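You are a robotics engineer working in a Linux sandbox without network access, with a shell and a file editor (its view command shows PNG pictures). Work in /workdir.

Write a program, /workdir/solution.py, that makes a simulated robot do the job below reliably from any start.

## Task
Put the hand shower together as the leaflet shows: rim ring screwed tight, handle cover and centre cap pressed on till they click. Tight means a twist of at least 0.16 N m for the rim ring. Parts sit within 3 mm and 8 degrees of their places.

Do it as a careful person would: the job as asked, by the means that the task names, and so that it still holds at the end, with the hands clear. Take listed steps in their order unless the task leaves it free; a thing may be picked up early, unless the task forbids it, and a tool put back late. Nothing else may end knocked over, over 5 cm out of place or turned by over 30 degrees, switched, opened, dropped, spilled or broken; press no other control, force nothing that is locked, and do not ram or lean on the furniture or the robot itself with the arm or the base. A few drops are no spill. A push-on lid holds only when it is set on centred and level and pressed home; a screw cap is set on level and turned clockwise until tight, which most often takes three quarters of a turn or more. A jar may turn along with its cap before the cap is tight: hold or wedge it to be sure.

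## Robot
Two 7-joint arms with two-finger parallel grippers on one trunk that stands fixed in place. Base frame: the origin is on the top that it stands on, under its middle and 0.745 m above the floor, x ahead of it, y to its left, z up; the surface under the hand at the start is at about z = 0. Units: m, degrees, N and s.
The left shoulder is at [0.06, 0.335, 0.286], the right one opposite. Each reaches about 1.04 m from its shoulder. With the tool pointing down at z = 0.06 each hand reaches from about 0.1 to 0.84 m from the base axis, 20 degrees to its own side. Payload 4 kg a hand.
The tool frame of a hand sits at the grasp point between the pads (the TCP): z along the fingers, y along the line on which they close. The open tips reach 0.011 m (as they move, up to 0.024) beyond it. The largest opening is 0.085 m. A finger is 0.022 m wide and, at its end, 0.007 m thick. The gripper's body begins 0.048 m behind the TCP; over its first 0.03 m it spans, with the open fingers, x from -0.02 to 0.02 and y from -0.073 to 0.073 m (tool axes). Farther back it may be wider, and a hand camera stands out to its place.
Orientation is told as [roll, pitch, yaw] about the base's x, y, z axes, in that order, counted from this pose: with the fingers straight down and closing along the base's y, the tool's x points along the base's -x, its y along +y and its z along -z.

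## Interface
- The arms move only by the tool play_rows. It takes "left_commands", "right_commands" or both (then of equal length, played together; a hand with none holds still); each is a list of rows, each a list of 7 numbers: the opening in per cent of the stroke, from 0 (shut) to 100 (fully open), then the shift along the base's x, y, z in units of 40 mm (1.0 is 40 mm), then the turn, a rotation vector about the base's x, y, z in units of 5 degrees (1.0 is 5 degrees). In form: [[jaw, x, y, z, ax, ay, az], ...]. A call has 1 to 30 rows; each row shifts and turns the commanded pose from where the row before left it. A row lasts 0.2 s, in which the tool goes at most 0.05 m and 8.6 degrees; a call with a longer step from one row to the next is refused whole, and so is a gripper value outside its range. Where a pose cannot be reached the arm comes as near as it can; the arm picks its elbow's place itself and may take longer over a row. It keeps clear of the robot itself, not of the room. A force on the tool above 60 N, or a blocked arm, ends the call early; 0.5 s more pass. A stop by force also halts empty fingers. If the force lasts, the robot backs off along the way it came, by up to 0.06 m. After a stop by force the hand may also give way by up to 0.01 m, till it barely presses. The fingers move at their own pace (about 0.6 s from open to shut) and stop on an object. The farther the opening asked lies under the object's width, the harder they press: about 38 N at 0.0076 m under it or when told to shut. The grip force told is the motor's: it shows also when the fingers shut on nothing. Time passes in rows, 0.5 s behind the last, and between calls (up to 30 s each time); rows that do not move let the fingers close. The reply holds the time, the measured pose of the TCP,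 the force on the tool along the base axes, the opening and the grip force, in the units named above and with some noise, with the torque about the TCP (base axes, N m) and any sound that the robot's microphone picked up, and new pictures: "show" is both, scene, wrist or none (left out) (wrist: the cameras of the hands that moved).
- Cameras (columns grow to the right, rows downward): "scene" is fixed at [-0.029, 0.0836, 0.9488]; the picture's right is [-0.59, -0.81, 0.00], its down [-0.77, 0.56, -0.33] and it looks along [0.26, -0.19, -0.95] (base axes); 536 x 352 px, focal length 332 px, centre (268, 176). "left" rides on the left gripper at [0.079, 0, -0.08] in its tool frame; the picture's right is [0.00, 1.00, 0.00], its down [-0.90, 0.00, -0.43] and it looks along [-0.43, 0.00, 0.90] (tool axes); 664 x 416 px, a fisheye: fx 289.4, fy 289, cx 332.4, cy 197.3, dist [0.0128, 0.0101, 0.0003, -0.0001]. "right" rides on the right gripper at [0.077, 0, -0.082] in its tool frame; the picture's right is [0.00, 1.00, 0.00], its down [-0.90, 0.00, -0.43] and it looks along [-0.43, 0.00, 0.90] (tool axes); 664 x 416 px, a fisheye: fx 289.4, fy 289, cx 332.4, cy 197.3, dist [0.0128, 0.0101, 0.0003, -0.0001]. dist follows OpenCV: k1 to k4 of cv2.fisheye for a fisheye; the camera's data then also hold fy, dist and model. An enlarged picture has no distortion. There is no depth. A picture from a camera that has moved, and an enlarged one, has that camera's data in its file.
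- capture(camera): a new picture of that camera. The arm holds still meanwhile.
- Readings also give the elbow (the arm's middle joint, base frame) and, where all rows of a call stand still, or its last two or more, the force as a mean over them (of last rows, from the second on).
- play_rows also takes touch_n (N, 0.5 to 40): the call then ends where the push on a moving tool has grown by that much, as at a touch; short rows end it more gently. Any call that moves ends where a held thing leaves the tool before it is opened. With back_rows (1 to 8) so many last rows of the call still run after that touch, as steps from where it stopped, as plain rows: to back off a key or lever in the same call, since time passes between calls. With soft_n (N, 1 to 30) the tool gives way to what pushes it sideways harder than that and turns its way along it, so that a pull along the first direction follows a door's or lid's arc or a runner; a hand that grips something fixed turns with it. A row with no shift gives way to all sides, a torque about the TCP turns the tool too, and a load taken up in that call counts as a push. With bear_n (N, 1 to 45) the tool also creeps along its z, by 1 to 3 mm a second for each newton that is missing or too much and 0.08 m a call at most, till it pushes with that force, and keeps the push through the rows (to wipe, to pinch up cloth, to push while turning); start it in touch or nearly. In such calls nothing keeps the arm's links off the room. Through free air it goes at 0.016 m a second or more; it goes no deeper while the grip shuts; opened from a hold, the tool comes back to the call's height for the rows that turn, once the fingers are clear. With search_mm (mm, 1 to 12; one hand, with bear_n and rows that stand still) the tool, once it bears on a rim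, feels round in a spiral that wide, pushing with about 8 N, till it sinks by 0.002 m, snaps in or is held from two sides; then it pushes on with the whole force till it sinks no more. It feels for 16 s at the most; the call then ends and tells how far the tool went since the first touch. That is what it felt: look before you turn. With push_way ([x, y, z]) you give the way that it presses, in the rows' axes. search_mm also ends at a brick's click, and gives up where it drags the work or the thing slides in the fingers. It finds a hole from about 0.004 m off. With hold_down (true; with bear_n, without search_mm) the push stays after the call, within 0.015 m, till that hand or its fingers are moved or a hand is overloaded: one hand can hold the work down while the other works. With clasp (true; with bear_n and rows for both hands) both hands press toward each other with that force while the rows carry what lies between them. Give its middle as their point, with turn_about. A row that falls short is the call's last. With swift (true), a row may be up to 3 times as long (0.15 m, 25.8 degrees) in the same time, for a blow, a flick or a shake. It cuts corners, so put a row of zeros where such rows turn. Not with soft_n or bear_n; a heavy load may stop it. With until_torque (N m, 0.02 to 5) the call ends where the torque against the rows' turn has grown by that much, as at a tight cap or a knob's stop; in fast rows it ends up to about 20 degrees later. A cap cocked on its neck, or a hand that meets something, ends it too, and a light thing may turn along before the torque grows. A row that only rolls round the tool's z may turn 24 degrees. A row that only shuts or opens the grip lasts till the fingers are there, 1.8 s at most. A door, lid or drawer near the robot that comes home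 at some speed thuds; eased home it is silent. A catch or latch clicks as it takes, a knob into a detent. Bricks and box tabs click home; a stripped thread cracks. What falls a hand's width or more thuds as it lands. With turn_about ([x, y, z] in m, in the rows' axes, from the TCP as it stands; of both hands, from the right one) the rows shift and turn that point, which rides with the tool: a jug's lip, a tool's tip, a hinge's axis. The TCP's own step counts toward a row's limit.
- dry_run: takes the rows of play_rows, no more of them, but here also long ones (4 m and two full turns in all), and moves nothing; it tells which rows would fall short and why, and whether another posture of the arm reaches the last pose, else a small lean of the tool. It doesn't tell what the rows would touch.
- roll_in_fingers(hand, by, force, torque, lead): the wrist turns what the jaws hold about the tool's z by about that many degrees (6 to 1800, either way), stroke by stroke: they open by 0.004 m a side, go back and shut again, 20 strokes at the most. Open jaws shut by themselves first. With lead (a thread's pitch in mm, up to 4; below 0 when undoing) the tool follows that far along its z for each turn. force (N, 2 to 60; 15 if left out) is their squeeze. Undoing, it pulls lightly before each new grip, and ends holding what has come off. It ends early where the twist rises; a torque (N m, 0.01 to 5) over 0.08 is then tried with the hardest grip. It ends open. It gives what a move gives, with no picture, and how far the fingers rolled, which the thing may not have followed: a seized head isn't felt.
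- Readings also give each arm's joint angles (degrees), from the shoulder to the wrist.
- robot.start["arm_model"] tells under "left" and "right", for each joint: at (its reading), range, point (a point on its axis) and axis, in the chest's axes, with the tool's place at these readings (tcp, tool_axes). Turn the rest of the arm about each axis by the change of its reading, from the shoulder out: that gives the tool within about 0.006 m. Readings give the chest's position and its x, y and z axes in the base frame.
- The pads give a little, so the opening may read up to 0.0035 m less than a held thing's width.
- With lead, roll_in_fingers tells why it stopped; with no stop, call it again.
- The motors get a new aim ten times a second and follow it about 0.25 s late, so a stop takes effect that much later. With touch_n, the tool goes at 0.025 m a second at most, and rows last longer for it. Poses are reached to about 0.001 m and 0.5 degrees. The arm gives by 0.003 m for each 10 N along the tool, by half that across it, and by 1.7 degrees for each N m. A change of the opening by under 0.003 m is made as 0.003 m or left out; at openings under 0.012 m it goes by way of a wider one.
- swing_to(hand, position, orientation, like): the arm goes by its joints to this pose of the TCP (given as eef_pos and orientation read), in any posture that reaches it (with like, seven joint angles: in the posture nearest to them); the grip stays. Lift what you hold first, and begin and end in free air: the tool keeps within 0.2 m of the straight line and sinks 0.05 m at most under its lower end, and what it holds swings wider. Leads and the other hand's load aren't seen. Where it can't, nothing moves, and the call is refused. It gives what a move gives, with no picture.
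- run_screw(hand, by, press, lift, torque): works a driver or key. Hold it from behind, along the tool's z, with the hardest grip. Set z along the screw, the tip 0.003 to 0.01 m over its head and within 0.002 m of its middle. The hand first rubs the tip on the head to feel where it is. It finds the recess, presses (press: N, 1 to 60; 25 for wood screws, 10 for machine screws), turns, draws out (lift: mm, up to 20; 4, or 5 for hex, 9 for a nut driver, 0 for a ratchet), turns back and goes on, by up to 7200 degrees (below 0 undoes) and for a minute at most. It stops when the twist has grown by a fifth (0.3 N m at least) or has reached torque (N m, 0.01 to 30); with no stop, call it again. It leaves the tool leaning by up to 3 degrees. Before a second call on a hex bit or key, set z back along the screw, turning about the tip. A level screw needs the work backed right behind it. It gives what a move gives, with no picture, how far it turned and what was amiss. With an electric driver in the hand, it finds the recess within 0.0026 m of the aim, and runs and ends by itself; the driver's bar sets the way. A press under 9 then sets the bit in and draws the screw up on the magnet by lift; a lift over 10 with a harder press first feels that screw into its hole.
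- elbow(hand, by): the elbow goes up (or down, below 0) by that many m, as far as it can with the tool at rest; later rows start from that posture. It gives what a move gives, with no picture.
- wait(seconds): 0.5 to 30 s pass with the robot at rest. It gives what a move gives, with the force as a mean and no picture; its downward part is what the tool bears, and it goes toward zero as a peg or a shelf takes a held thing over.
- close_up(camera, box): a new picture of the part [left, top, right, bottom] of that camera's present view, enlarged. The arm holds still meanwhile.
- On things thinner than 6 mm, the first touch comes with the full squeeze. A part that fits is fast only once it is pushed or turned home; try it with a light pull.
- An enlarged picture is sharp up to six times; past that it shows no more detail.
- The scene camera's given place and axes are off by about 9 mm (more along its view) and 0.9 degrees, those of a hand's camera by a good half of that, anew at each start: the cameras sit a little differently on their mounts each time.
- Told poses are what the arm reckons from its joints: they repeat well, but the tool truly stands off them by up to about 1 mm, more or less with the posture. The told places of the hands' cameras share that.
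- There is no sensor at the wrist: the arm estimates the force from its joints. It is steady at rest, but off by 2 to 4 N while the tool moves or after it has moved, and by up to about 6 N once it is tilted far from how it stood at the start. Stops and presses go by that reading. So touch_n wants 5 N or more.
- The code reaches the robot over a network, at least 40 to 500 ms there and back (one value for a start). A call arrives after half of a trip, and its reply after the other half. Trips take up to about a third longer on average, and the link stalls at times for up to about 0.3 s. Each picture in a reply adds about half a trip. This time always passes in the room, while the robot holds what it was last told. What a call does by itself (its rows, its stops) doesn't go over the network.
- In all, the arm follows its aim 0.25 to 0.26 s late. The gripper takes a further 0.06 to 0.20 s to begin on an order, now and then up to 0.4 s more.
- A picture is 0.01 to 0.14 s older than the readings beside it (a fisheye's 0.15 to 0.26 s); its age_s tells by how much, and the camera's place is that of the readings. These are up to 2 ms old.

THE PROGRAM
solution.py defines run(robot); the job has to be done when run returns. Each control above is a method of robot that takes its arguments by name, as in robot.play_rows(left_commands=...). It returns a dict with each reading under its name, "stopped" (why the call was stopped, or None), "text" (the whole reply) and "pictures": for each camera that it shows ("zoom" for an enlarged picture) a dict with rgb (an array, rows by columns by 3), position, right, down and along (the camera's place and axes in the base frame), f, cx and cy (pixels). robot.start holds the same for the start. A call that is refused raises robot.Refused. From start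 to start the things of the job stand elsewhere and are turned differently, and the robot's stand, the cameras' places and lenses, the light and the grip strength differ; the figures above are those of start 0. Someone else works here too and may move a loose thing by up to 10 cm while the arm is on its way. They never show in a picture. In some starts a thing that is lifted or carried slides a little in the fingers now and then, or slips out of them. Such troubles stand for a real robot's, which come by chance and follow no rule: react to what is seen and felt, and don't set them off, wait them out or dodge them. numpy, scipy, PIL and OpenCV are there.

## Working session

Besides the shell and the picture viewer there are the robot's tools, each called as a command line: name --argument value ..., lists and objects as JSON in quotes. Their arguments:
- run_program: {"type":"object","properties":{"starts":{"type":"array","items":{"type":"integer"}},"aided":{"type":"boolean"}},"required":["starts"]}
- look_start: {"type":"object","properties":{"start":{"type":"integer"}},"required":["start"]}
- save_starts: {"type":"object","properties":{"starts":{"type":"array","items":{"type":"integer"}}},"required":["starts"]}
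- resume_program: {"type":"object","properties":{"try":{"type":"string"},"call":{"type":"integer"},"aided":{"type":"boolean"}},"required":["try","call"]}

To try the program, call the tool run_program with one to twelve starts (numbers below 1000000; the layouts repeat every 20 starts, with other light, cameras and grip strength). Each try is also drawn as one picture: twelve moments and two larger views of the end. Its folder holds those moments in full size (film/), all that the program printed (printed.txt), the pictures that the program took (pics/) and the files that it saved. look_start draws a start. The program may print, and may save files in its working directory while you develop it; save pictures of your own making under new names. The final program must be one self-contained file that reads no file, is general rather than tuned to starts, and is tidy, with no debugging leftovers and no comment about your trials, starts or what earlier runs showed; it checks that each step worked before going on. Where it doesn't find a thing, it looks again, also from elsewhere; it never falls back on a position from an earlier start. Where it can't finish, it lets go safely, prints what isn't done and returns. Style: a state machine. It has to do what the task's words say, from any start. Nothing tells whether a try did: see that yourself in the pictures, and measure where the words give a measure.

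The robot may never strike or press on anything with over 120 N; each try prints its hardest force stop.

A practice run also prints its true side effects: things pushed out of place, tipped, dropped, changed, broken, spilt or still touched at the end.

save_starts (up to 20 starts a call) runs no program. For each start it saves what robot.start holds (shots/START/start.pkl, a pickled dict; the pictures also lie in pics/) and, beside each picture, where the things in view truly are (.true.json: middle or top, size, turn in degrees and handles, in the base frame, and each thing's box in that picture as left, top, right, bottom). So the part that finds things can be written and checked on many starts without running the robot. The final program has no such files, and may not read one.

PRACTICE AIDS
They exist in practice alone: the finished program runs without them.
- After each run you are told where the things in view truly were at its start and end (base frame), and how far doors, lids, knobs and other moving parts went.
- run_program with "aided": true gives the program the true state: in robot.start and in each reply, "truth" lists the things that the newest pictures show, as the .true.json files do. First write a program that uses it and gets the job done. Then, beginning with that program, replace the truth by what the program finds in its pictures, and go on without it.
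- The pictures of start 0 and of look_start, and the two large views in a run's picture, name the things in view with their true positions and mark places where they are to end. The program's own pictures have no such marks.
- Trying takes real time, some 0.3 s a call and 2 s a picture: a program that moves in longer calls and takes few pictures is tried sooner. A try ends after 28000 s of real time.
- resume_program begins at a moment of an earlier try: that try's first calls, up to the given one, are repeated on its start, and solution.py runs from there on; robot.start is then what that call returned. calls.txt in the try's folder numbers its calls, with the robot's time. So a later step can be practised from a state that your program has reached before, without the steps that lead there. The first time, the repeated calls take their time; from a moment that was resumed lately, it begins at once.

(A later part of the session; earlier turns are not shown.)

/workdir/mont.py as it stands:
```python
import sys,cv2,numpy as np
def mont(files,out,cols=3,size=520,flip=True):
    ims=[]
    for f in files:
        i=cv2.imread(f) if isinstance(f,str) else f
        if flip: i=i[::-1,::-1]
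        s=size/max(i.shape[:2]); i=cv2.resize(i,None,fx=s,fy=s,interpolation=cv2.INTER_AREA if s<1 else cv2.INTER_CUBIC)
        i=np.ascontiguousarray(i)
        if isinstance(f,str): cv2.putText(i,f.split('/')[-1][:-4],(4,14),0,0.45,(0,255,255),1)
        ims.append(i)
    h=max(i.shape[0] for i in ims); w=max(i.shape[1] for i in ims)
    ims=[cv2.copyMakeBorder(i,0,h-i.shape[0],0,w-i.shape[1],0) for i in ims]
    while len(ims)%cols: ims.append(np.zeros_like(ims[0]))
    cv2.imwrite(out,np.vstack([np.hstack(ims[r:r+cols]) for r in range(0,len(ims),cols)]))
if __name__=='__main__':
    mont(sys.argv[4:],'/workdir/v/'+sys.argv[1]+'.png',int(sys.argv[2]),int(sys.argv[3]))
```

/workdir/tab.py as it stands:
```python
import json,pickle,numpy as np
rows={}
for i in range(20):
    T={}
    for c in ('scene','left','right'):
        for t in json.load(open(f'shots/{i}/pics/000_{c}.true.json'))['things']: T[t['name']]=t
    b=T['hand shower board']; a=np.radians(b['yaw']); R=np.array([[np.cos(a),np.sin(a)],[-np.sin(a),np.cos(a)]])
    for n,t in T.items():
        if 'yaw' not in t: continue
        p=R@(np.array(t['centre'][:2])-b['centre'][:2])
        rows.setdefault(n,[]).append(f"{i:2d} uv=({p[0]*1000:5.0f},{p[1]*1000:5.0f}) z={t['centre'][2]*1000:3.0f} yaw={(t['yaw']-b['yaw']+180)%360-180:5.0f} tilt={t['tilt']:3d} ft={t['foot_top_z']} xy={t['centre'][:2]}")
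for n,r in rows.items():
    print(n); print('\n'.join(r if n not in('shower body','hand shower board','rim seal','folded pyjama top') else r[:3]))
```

View /workdir/v/a.png

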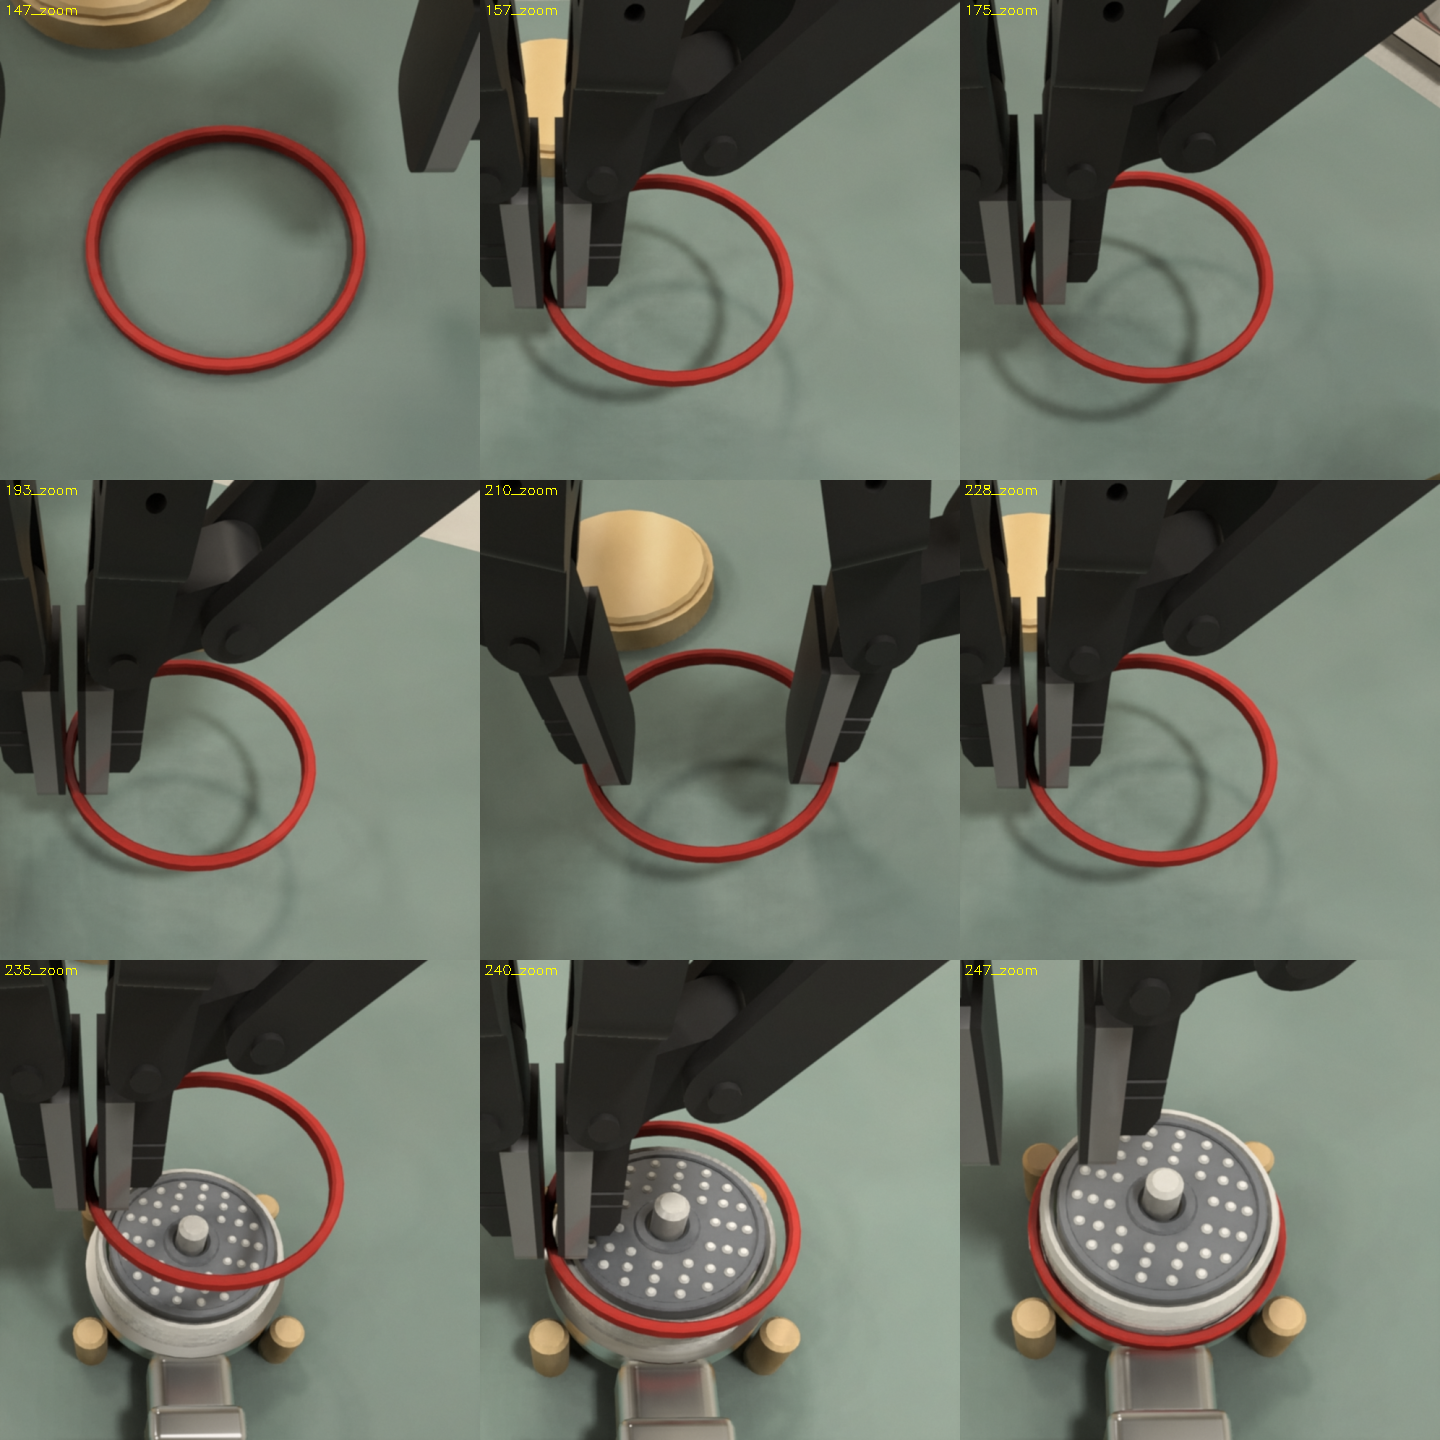

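```bash
cd /workdir
python3 tab.py | cut -c1-100 | sed 's/ft=\[[^]]*\] //' | awk '/^[a-z]/{printf "\n%s\n",$0; next}{printf "%s | ", $0; if(++n%2==0) print ""}' | sed 's/  */ /g' | head -100
```

```text
bead cartridge
 0 uv=( 106, -102) z= 20 yaw= -176 tilt= 11 xy=[0.158, -0.166] | 1 uv=( 168, 53) z= 20 yaw= -84 tilt= 11 xy=[0.524, -0.223] | 
 2 uv=( 110, -119) z= 20 yaw= 82 tilt= 11 xy=[0.326, -0.339] | 3 uv=( 268, -93) z= 21 yaw= 66 tilt= 0 xy=[0.456, -0.432] | 
 4 uv=( 190, -98) z= 21 yaw= -7 tilt= 0 xy=[0.433, -0.344] | 5 uv=( 266, -88) z= 20 yaw= -178 tilt= 11 xy=[0.494, -0.391] | 
 6 uv=( 98, 69) z= 21 yaw= 165 tilt= 0 xy=[0.45, -0.197] | 7 uv=( 81, 64) z= 21 yaw= -178 tilt= 0 xy=[0.471, -0.153] | 
 8 uv=( 74, -106) z= 20 yaw= 30 tilt= 11 xy=[0.345, -0.268] | 9 uv=( 112, -83) z= 21 yaw= 0 tilt= 0 xy=[0.389, -0.279] | 
10 uv=( 45, -123) z= 20 yaw= 72 tilt= 11 xy=[0.313, -0.26] | 11 uv=( 233, 81) z= 21 yaw= -135 tilt= 0 xy=[0.59, -0.248] | 
12 uv=( 168, 49) z= 20 yaw= 115 tilt= 11 xy=[0.309, -0.328] | 13 uv=( 223, 90) z= 21 yaw= -62 tilt= 11 xy=[0.35, -0.283] | 
14 uv=( 250, -110) z= 21 yaw= -32 tilt= 0 xy=[0.467, -0.396] | 15 uv=( 113, 64) z= 21 yaw= -117 tilt= 0 xy=[0.493, -0.176] | 
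16 uv=( 215, 65) z= 21 yaw= 0 tilt= 3 xy=[0.325, -0.275] | 17 uv=( 270, -21) z= 20 yaw= -155 tilt= 11 xy=[0.544, -0.347] | 
18 uv=( 24, 83) z= 21 yaw= 30 tilt= 0 xy=[0.444, -0.099] | 19 uv=( 250, -59) z= 21 yaw= 131 tilt= 0 xy=[0.503, -0.36] | 

swirl wheel
 0 uv=( -218, -127) z= 15 yaw= -75 tilt= 33 xy=[0.133, 0.158] | 1 uv=( -260, 36) z= 16 yaw= -150 tilt= 0 xy=[0.21, 0.067] | 
 2 uv=( -298, 93) z= 13 yaw= -170 tilt= 25 xy=[0.187, 0.099] | 3 uv=( -273, 139) z= 11 yaw= -3 tilt= 21 xy=[0.237, 0.114] | 
 4 uv=( -289, 127) z= 14 yaw= -52 tilt= 28 xy=[0.253, 0.153] | 5 uv=( -292, 12) z= 15 yaw= -87 tilt= 34 xy=[0.17, 0.074] | 
 6 uv=( -269, 123) z= 16 yaw= 81 tilt= 0 xy=[0.229, 0.1] | 7 uv=( -262, 81) z= 16 yaw= -167 tilt= 0 xy=[0.24, 0.102] | 
 8 uv=( -267, 127) z= 15 yaw= 133 tilt= 33 xy=[0.269, 0.137] | 9 uv=( -260, 139) z= 11 yaw= 46 tilt= 20 xy=[0.282, 0.141] | 
10 uv=( -281, 107) z= 16 yaw= -60 tilt= 0 xy=[0.245, 0.134] | 11 uv=( -269, 69) z= 16 yaw= -66 tilt= 0 xy=[0.227, 0.098] | 
12 uv=( 3, -128) z= 15 yaw= -118 tilt= 32 xy=[0.132, -0.163] | 13 uv=( -237, 98) z= 16 yaw= 65 tilt= 0 xy=[0.358, 0.177] | 
14 uv=( -280, 30) z= 16 yaw= 97 tilt= 0 xy=[0.191, 0.078] | 15 uv=( -262, 129) z= 14 yaw= 159 tilt= 28 xy=[0.274, 0.136] | 
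16 uv=( -279, 74) z= 16 yaw= -26 tilt= 0 xy=[0.334, 0.219] | 17 uv=( -301, -38) z= 12 yaw= -58 tilt= 22 xy=[0.128, 0.045] | 
18 uv=( -269, 88) z= 16 yaw= -155 tilt= 0 xy=[0.24, 0.112] | 19 uv=( -280, 65) z= 16 yaw= 21 tilt= 0 xy=[0.216, 0.103] | 

spreader plate
 0 uv=( 7, 53) z= 16 yaw= 68 tilt= 0 xy=[0.313, -0.067] | 1 uv=( 12, -124) z= 16 yaw= -176 tilt= 0 xy=[0.289, -0.238] | 
 2 uv=( -121, -118) z= 16 yaw= -180 tilt= 0 xy=[0.163, -0.175] | 3 uv=( -136, 71) z= 16 yaw= -51 tilt= 0 xy=[0.286, -0.03] | 
 4 uv=( -105, -34) z= 16 yaw= 72 tilt= 0 xy=[0.27, -0.091] | 5 uv=( -114, -62) z= 16 yaw= 136 tilt= 0 xy=[0.244, -0.104] | 
 6 uv=( -54, 74) z= 16 yaw= -76 tilt= 0 xy=[0.346, -0.087] | 7 uv=( -141, -108) z= 16 yaw= -162 tilt= 0 xy=[0.192, -0.118] | 
 8 uv=( -129, 31) z= 16 yaw= 155 tilt= 0 xy=[0.299, -0.028] | 9 uv=( 13, 93) z= 16 yaw= -1 tilt= 0 xy=[0.443, -0.084] | 
10 uv=( -136, 34) z= 16 yaw= -118 tilt= 0 xy=[0.296, -0.021] | 11 uv=( -37, -124) z= 16 yaw= 122 tilt= 0 xy=[0.254, -0.203] | 
12 uv=( -148, -6) z= 16 yaw= -29 tilt= 0 xy=[0.254, -0.012] | 13 uv=( 10, -99) z= 16 yaw= -107 tilt= 0 xy=[0.161, -0.07] | 
14 uv=( 130, 68) z= 16 yaw= -155 tilt= 0 xy=[0.508, -0.185] | 15 uv=( -143, -99) z= 16 yaw= 118 tilt= 0 xy=[0.197, -0.11] | 
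16 uv=( 93, -108) z= 16 yaw= 49 tilt= 0 xy=[0.152, -0.153] | 17 uv=( -68, 58) z= 16 yaw= -157 tilt= 0 xy=[0.361, -0.052] | 
18 uv=( -158, -112) z= 16 yaw= -87 tilt= 0 xy=[0.177, -0.108] | 19 uv=( -21, -93) z= 16 yaw= -93 tilt= 0 xy=[0.287, -0.192] | 

nozzle plate
 0 uv=( -153, -114) z= 18 yaw= 99 tilt= 0 xy=[0.146, 0.093] | 1 uv=( -141, 78) z= 18 yaw= -15 tilt= 0 xy=[0.323, 0.013] | 
 2 uv=( -146, 31) z= 18 yaw= 145 tilt= 0 xy=[0.251, -0.052] | 3 uv=( -63, -115) z= 18 yaw= 123 tilt= 0 xy=[0.206, -0.214] | 
 4 uv=( -155, 57) z= 18 yaw= -22 tilt= 0 xy=[0.299, 0.009] | 5 uv=( -71, 64) z= 18 yaw= -19 tilt= 0 xy=[0.363, -0.045] | 
 6 uv=( -106, -83) z= 18 yaw= -19 tilt= 0 xy=[0.198, -0.161] | 7 uv=( 39, -107) z= 18 yaw= -3 tilt= 0 xy=[0.32, -0.244] | 
 8 uv=( -41, 68) z= 18 yaw= -161 tilt= 0 xy=[0.387, -0.064] | 9 uv=( -115, 35) z= 18 yaw= -111 tilt= 0 xy=[0.312, -0.035] | 
10 uv=( 27, 64) z= 18 yaw= 153 tilt= 0 xy=[0.432, -0.115] | 11 uv=( -41, 88) z= 18 yaw= -112 tilt= 0 xy=[0.401, -0.05] | 
12 uv=( -97, 91) z= 18 yaw= 151 tilt= 0 xy=[0.351, -0.063] | 13 uv=( 29, 70) z= 18 yaw= -111 tilt= 0 xy=[0.33, -0.089] | 
14 uv=( -18, 46) z= 18 yaw= -89 tilt= 0 xy=[0.388, -0.096] | 15 uv=( -66, 57) z= 18 yaw= 58 tilt= 0 xy=[0.361, -0.054] | 
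16 uv=( -141, -117) z= 18 yaw= -137 tilt= 0 xy=[0.143, 0.081] | 17 uv=( -139, 64) z= 18 yaw= 0 tilt= 0 xy=[0.315, 0.003] | 
18 uv=( -107, 71) z= 18 yaw= -63 tilt= 0 xy=[0.342, -0.015] | 19 uv=( -122, 76) z= 18 yaw= -112 tilt= 0 xy=[0.335, -0.001] | 

rim seal
 0 uv=( -225, -45) z= 22 yaw= 0 tilt= 0 xy=[0.215, 0.165] | 1 uv=( -226, -45) z= 22 yaw= 0 tilt= 0 xy=[0.177, -0.014] | 
 2 uv=( -226, -45) z= 22 yaw= 0 tilt= 0 xy=[0.141, -0.049] | 
handle cover
 0 uv=( 190, -0) z= 19 yaw= -128 tilt= 0 xy=[0.26, -0.25] | 
 1 uv=( 241, 19) z= 19 yaw= -96 tilt= 0 xy=[0.552, -0.299] | 2 uv=( 192, -59) z= 19 yaw= 86 tilt= 0 xy=[0.426, -0.355] | 
 3 uv=( -28, 57) z= 19 yaw= 148 tilt= 0 xy=[0.352, -0.117] | 4 uv=( 235, 50) z= 19 yaw= 171 tilt= 0 xy=[0.57, -0.272] | 
 5 uv=( 227, -1) z= 19 yaw= -61 tilt= 0 xy=[0.528, -0.302] | 6 uv=( 210, 39) z= 19 yaw= -59 tilt= 0 xy=[0.508, -0.298] | 
 7 uv=( 195, -99) z= 19 yaw= 133 tilt= 0 xy=[0.436, -0.349] | 8 uv=( 95, 88) z= 19 yaw= 73 tilt= 0 xy=[0.498, -0.146] | 
 9 uv=( 248, 78) z= 19 yaw= -138 tilt= 0 xy=[0.599, -0.261] | 10 uv=( -33, -122) z= 19 yaw= 73 tilt= 0 xy=[0.259, -0.204] | 
11 uv=( 264, -4) z= 19 yaw= -170 tilt= 0 xy=[0.552, -0.33] | 12 uv=( 88, -108) z= 19 yaw= 153 tilt= 0 xy=[0.152, -0.248] | 
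13 uv=( -122, -100) z= 19 yaw= 125 tilt= 0 xy=[0.16, 0.062] | 14 uv=( -85, -124) z= 19 yaw= -96 tilt= 0 xy=[0.22, -0.169] | 
15 uv=( 269, -78) z= 19 yaw= 175 tilt= 0 xy=[0.503, -0.387] | 16 uv=( 273, -62) z= 19 yaw= 22 tilt= 0 xy=[0.198, -0.333] | 
17 uv=( 14, -106) z= 19 yaw= 132 tilt= 0 xy=[0.303, -0.226] | 18 uv=( 274, -6) z= 19 yaw= -163 tilt= 0 xy=[0.558, -0.339] | 
19 uv=( 173, -22) z= 19 yaw= 117 tilt= 0 xy=[0.475, -0.279] | 
rim ring
 0 uv=( -68, -109) z= 19 yaw= 2 tilt= 0 xy=[0.151, 0.008] | 
 1 uv=( 118, -110) z= 19 yaw= 124 tilt= 0 xy=[0.374, -0.303] | 2 uv=( -59, 76) z= 19 yaw= 166 tilt= 0 xy=[0.344, -0.081] | 
 3 uv=( 142, 67) z= 19 yaw= -21 tilt= 0 xy=[0.48, -0.23] | 4 uv=( 53, -107) z= 19 yaw= 120 tilt= 0 xy=[0.33, -0.254] | 
 5 uv=( 149, -125) z= 19 yaw= 173 tilt= 0 xy=[0.385, -0.335] | 6 uv=( 169, -110) z= 19 yaw= 117 tilt= 0 xy=[0.374, -0.374] | 
 7 uv=( -112, 72) z= 19 yaw= -23 tilt= 0 xy=[0.34, -0.011] | 8 uv=( 214, 62) z= 19 yaw= -167 tilt= 0 xy=[0.563, -0.248] | 
 9 uv=( -134, -76) z= 19 yaw= -107 tilt= 0 xy=[0.22, -0.1] | 10 uv=( 163, -103) z= 19 yaw= 115 tilt= 0 xy=[0.411, -0.329] | 
11 uv=( 205, -83) z= 19 yaw= 50 tilt= 0 xy=[0.454, -0.345] | 12 uv=( 57, 69) z= 19 yaw= -54 tilt= 0 xy=[0.329, -0.217] | 
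13 uv=( 105, 70) z= 19 yaw= 0 tilt= 0 xy=[0.33, -0.165] | 14 uv=( 78, -100) z= 19 yaw= -168 tilt= 0 xy=[0.352, -0.267] | 
15 uv=( 66, -124) z= 19 yaw= -167 tilt= 0 xy=[0.327, -0.276] | 16 uv=( 86, 76) z= 19 yaw= 137 tilt= 0 xy=[0.336, -0.146] | 
17 uv=( 175, -122) z= 19 yaw= -40 tilt= 0 xy=[0.406, -0.351] | 18 uv=( 108, -97) z= 19 yaw= 98 tilt= 0 xy=[0.376, -0.286] | 
19 uv=( 0, 92) z= 19 yaw= 78 tilt= 0 xy=[0.433, -0.076] | 
centre cap
 0 uv=( 172, -86) z= 18 yaw= -91 tilt= 0 xy=[0.174, -0.232] | 
 1 uv=( 104, 70) z= 18 yaw= 47 tilt= 0 xy=[0.491, -0.166] | 2 uv=( 130, 74) z= 18 yaw= -160 tilt= 0 xy=[0.476, -0.217] | 
 3 uv=( 210, 56) z= 18 yaw= 30 tilt= 0 xy=[0.52, -0.286] | 4 uv=( -4, 42) z= 18 yaw= 52 tilt= 0 xy=[0.395, -0.108] | 
 5 uv=( 117, 74) z= 18 yaw= -105 tilt= 0 xy=[0.503, -0.171] | 6 uv=( 9, -100) z= 18 yaw= 101 tilt= 0 xy=[0.268, -0.254] | 
 7 uv=( -46, -110) z= 18 yaw= -152 tilt= 0 xy=[0.258, -0.186] | 8 uv=( 185, -93) z= 18 yaw= 35 tilt= 0 xy=[0.433, -0.337] | 
 9 uv=( -34, 92) z= 18 yaw= 105 tilt= 0 xy=[0.409, -0.052] | 10 uv=( 100, -122) z= 18 yaw= -159 tilt= 0 xy=[0.353, -0.298] | 
11 uv=( 51, -89) z= 18 yaw= 29 tilt= 0 xy=[0.341, -0.24] | 12 uv=( -53, 33) z= 18 yaw= 70 tilt= 0 xy=[0.293, -0.107] | 
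13 uv=( 232, -77) z= 18 yaw= 17 tilt= 0 xy=[0.183, -0.292] | 14 uv=( -122, 6) z= 18 yaw= 39 tilt= 0 xy=[0.286, -0.05] | 
15 uv=( 282, -16) z= 18 yaw= 33 tilt= 0 xy=[0.556, -0.352] | 16 uv=( -4, 88) z= 18 yaw= 151 tilt= 0 xy=[0.348, -0.056] | 
17 uv=( 112, 35) z= 18 yaw= -120 tilt= 0 xy=[0.472, -0.195] | 18 uv=( 118, 63) z= 18 yaw= -61 tilt= 0 xy=[0.496, -0.18] | 
19 uv=( 284, 23) z= 18 yaw= 109 tilt= 0 xy=[0.585, -0.325] | 
hand shower leaflet
 0 uv=( -19, 246) z=133 yaw= 0 tilt= 0 xy=[0.506, -0.041] | 
 1 uv=( -17, 246) z=133 yaw= -2 tilt= 0 xy=[0.53, 0.044] | 2 uv=( 18, 250) z=133 yaw= -1 tilt= 0 xy=[0.522, -0.013] | 
 3 uv=( 12, 254) z=133 yaw= -1 tilt= 0 xy=[0.52, -0.006] | 4 uv=( 0, 257) z=133 yaw= 0 tilt= 0 xy=[0.55, 0.041] | 
 5 uv=( -19, 248) z=133 yaw= -2 tilt= 0 xy=[0.53, 0.048] | 6 uv=( 8, 252) z=133 yaw= -1 tilt= 0 xy=[0.516, -0.004] | 
 7 uv=( 11, 242) z=133 yaw= 0 tilt= 0 xy=[0.547, 0.022] | 8 uv=( 0, 249) z=133 yaw= 0 tilt= 0 xy=[0.544, 0.035] | 
 9 uv=( -1, 252) z=133 yaw= 0 tilt= 0 xy=[0.546, 0.038] | 10 uv=( -1, 247) z=133 yaw= 2 tilt= 0 xy=[0.542, 0.035] | 
11 uv=( -25, 240) z=133 yaw= -1 tilt= 0 xy=[0.52, 0.046] | 12 uv=( 15, 239) z=133 yaw= 0 tilt= 0 xy=[0.499, -0.175] | 
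13 uv=( 0, 250) z=133 yaw= 0 tilt= 0 xy=[0.51, -0.06] | 14 uv=( -11, 239) z=133 yaw= 0 tilt= 0 xy=[0.529, 0.036] | 
15 uv=( 17, 250) z=133 yaw= 1 tilt= 0 xy=[0.557, 0.024] | 16 uv=( 15, 245) z=133 yaw= -1 tilt= 0 xy=[0.505, -0.075] | 
17 uv=( -21, 241) z=133 yaw= 0 tilt= 0 xy=[0.524, 0.044] | 18 uv=( 0, 249) z=133 yaw= 0 tilt= 0 xy=[0.544, 0.035] | 
19 uv=( -9, 248) z=133 yaw= 1 tilt= 0 xy=[0.537, 0.041] | 
```

```bash
cd /workdir; ls runs/004_start1/pics | grep zoom.png | tr '\n' ' '; python3 mont.py a 4 480 $(ls runs/004_start1/pics/*_zoom.png | head -12)
```

```text
003_zoom.png 006_zoom.png 009_zoom.png 012_zoom.png 015_zoom.png 018_zoom.png 025_zoom.png 027_zoom.png 031_zoom.png 033_zoom.png 037_zoom.png 039_zoom.png 043_zoom.png 045_zoom.png 049_zoom.png 051_zoom.png 055_zoom.png 057_zoom.png 059_zoom.png 062_zoom.png 064_zoom.png 066_zoom.png 
```

View /workdir/v/a.png

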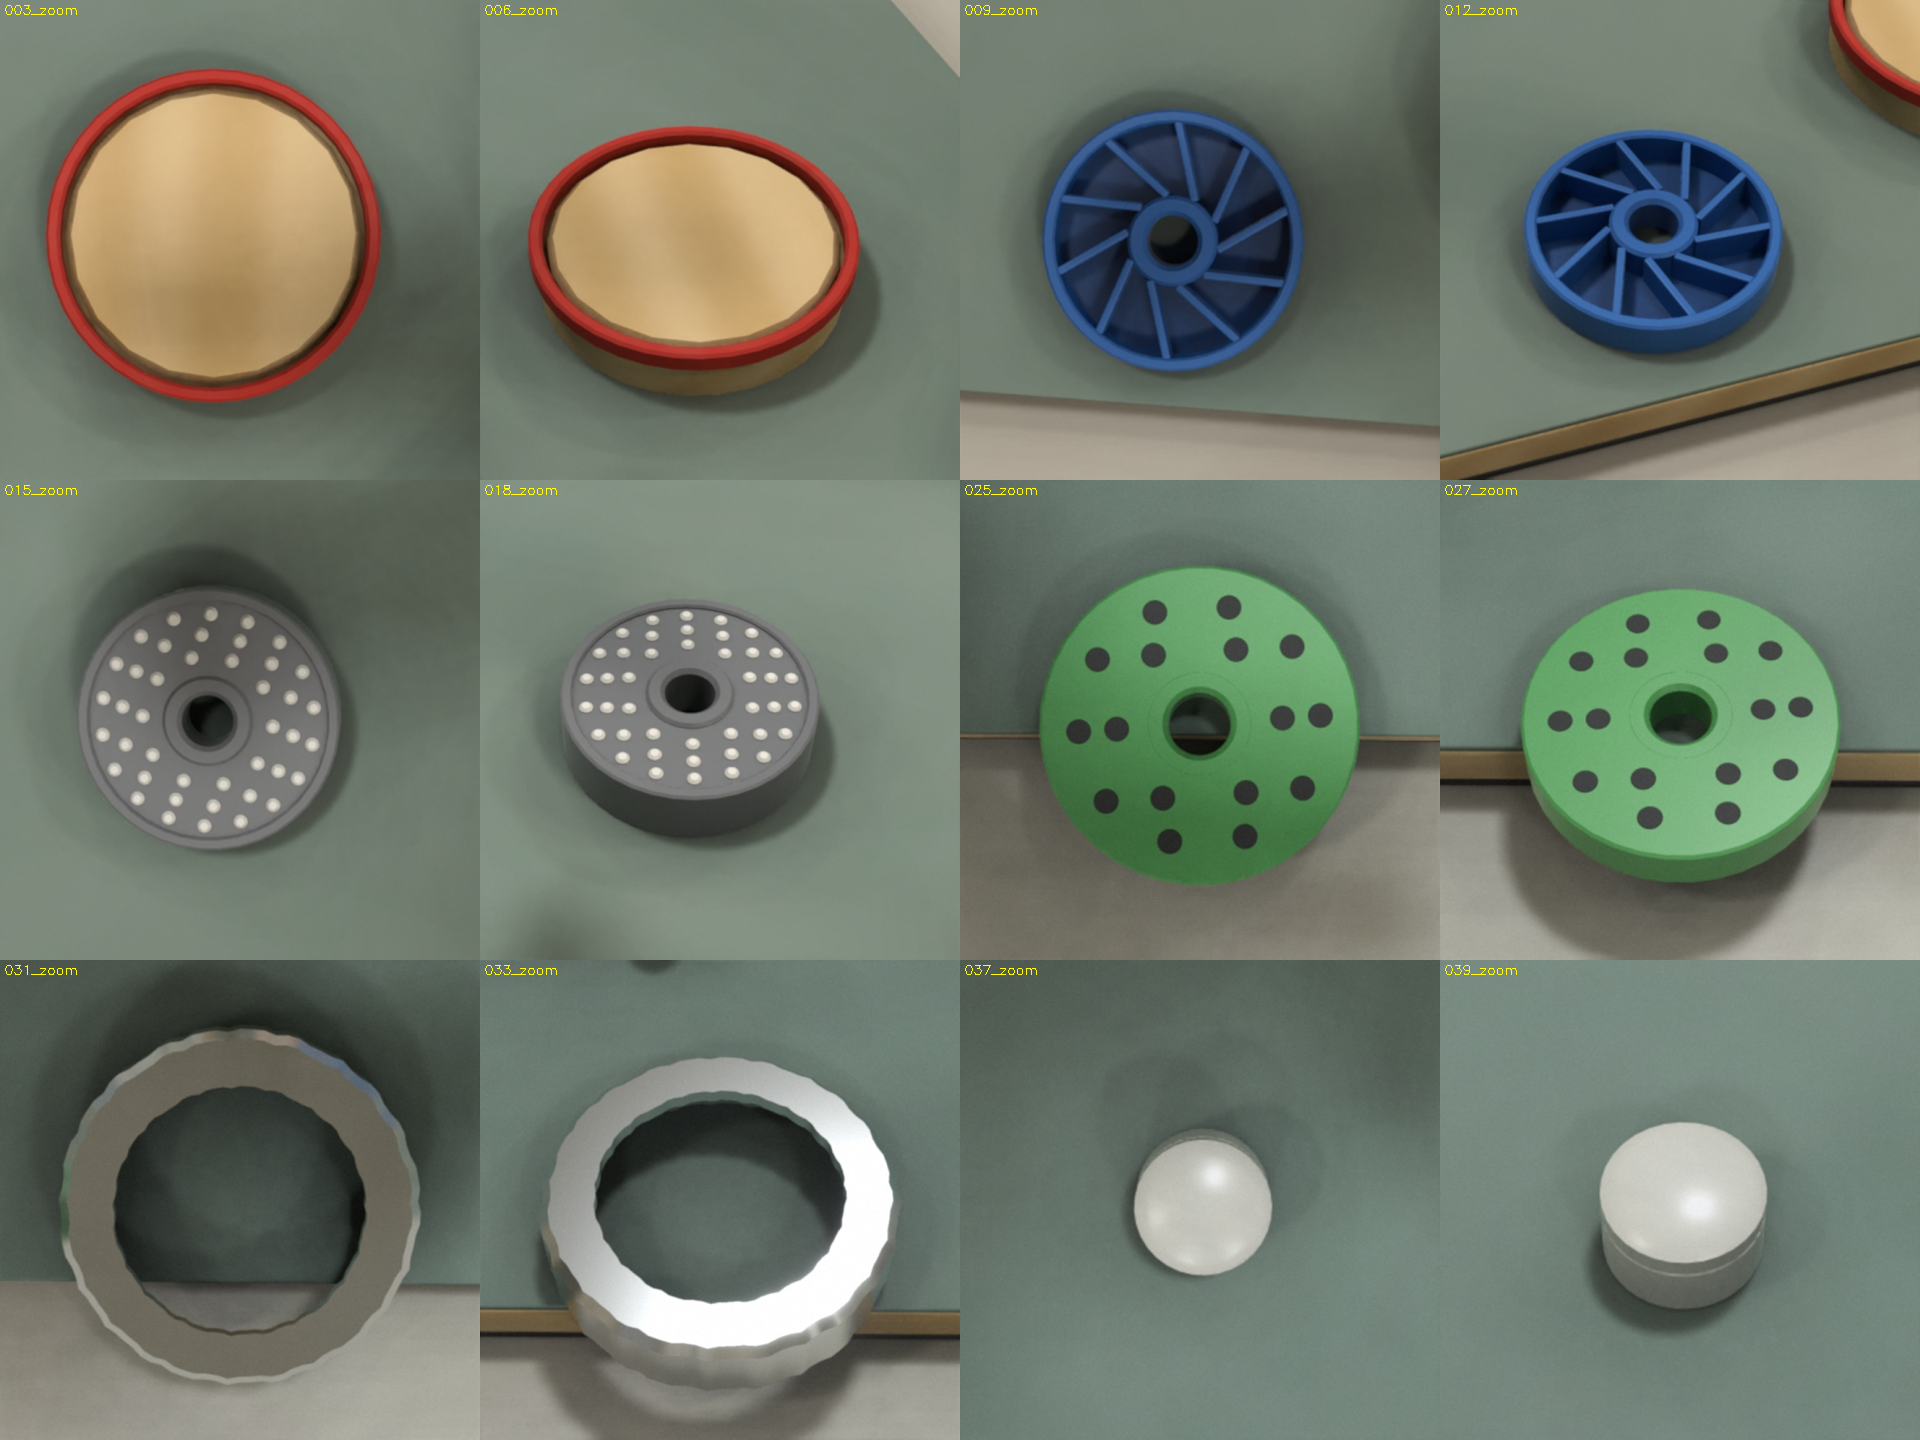

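```bash
cd /workdir; python3 mont.py a 4 480 $(ls runs/004_start1/pics/*_zoom.png | tail -10) runs/007_start1/pics/{011,014,019,027,033,041}_zoom.png
```

```text
(no output)
```

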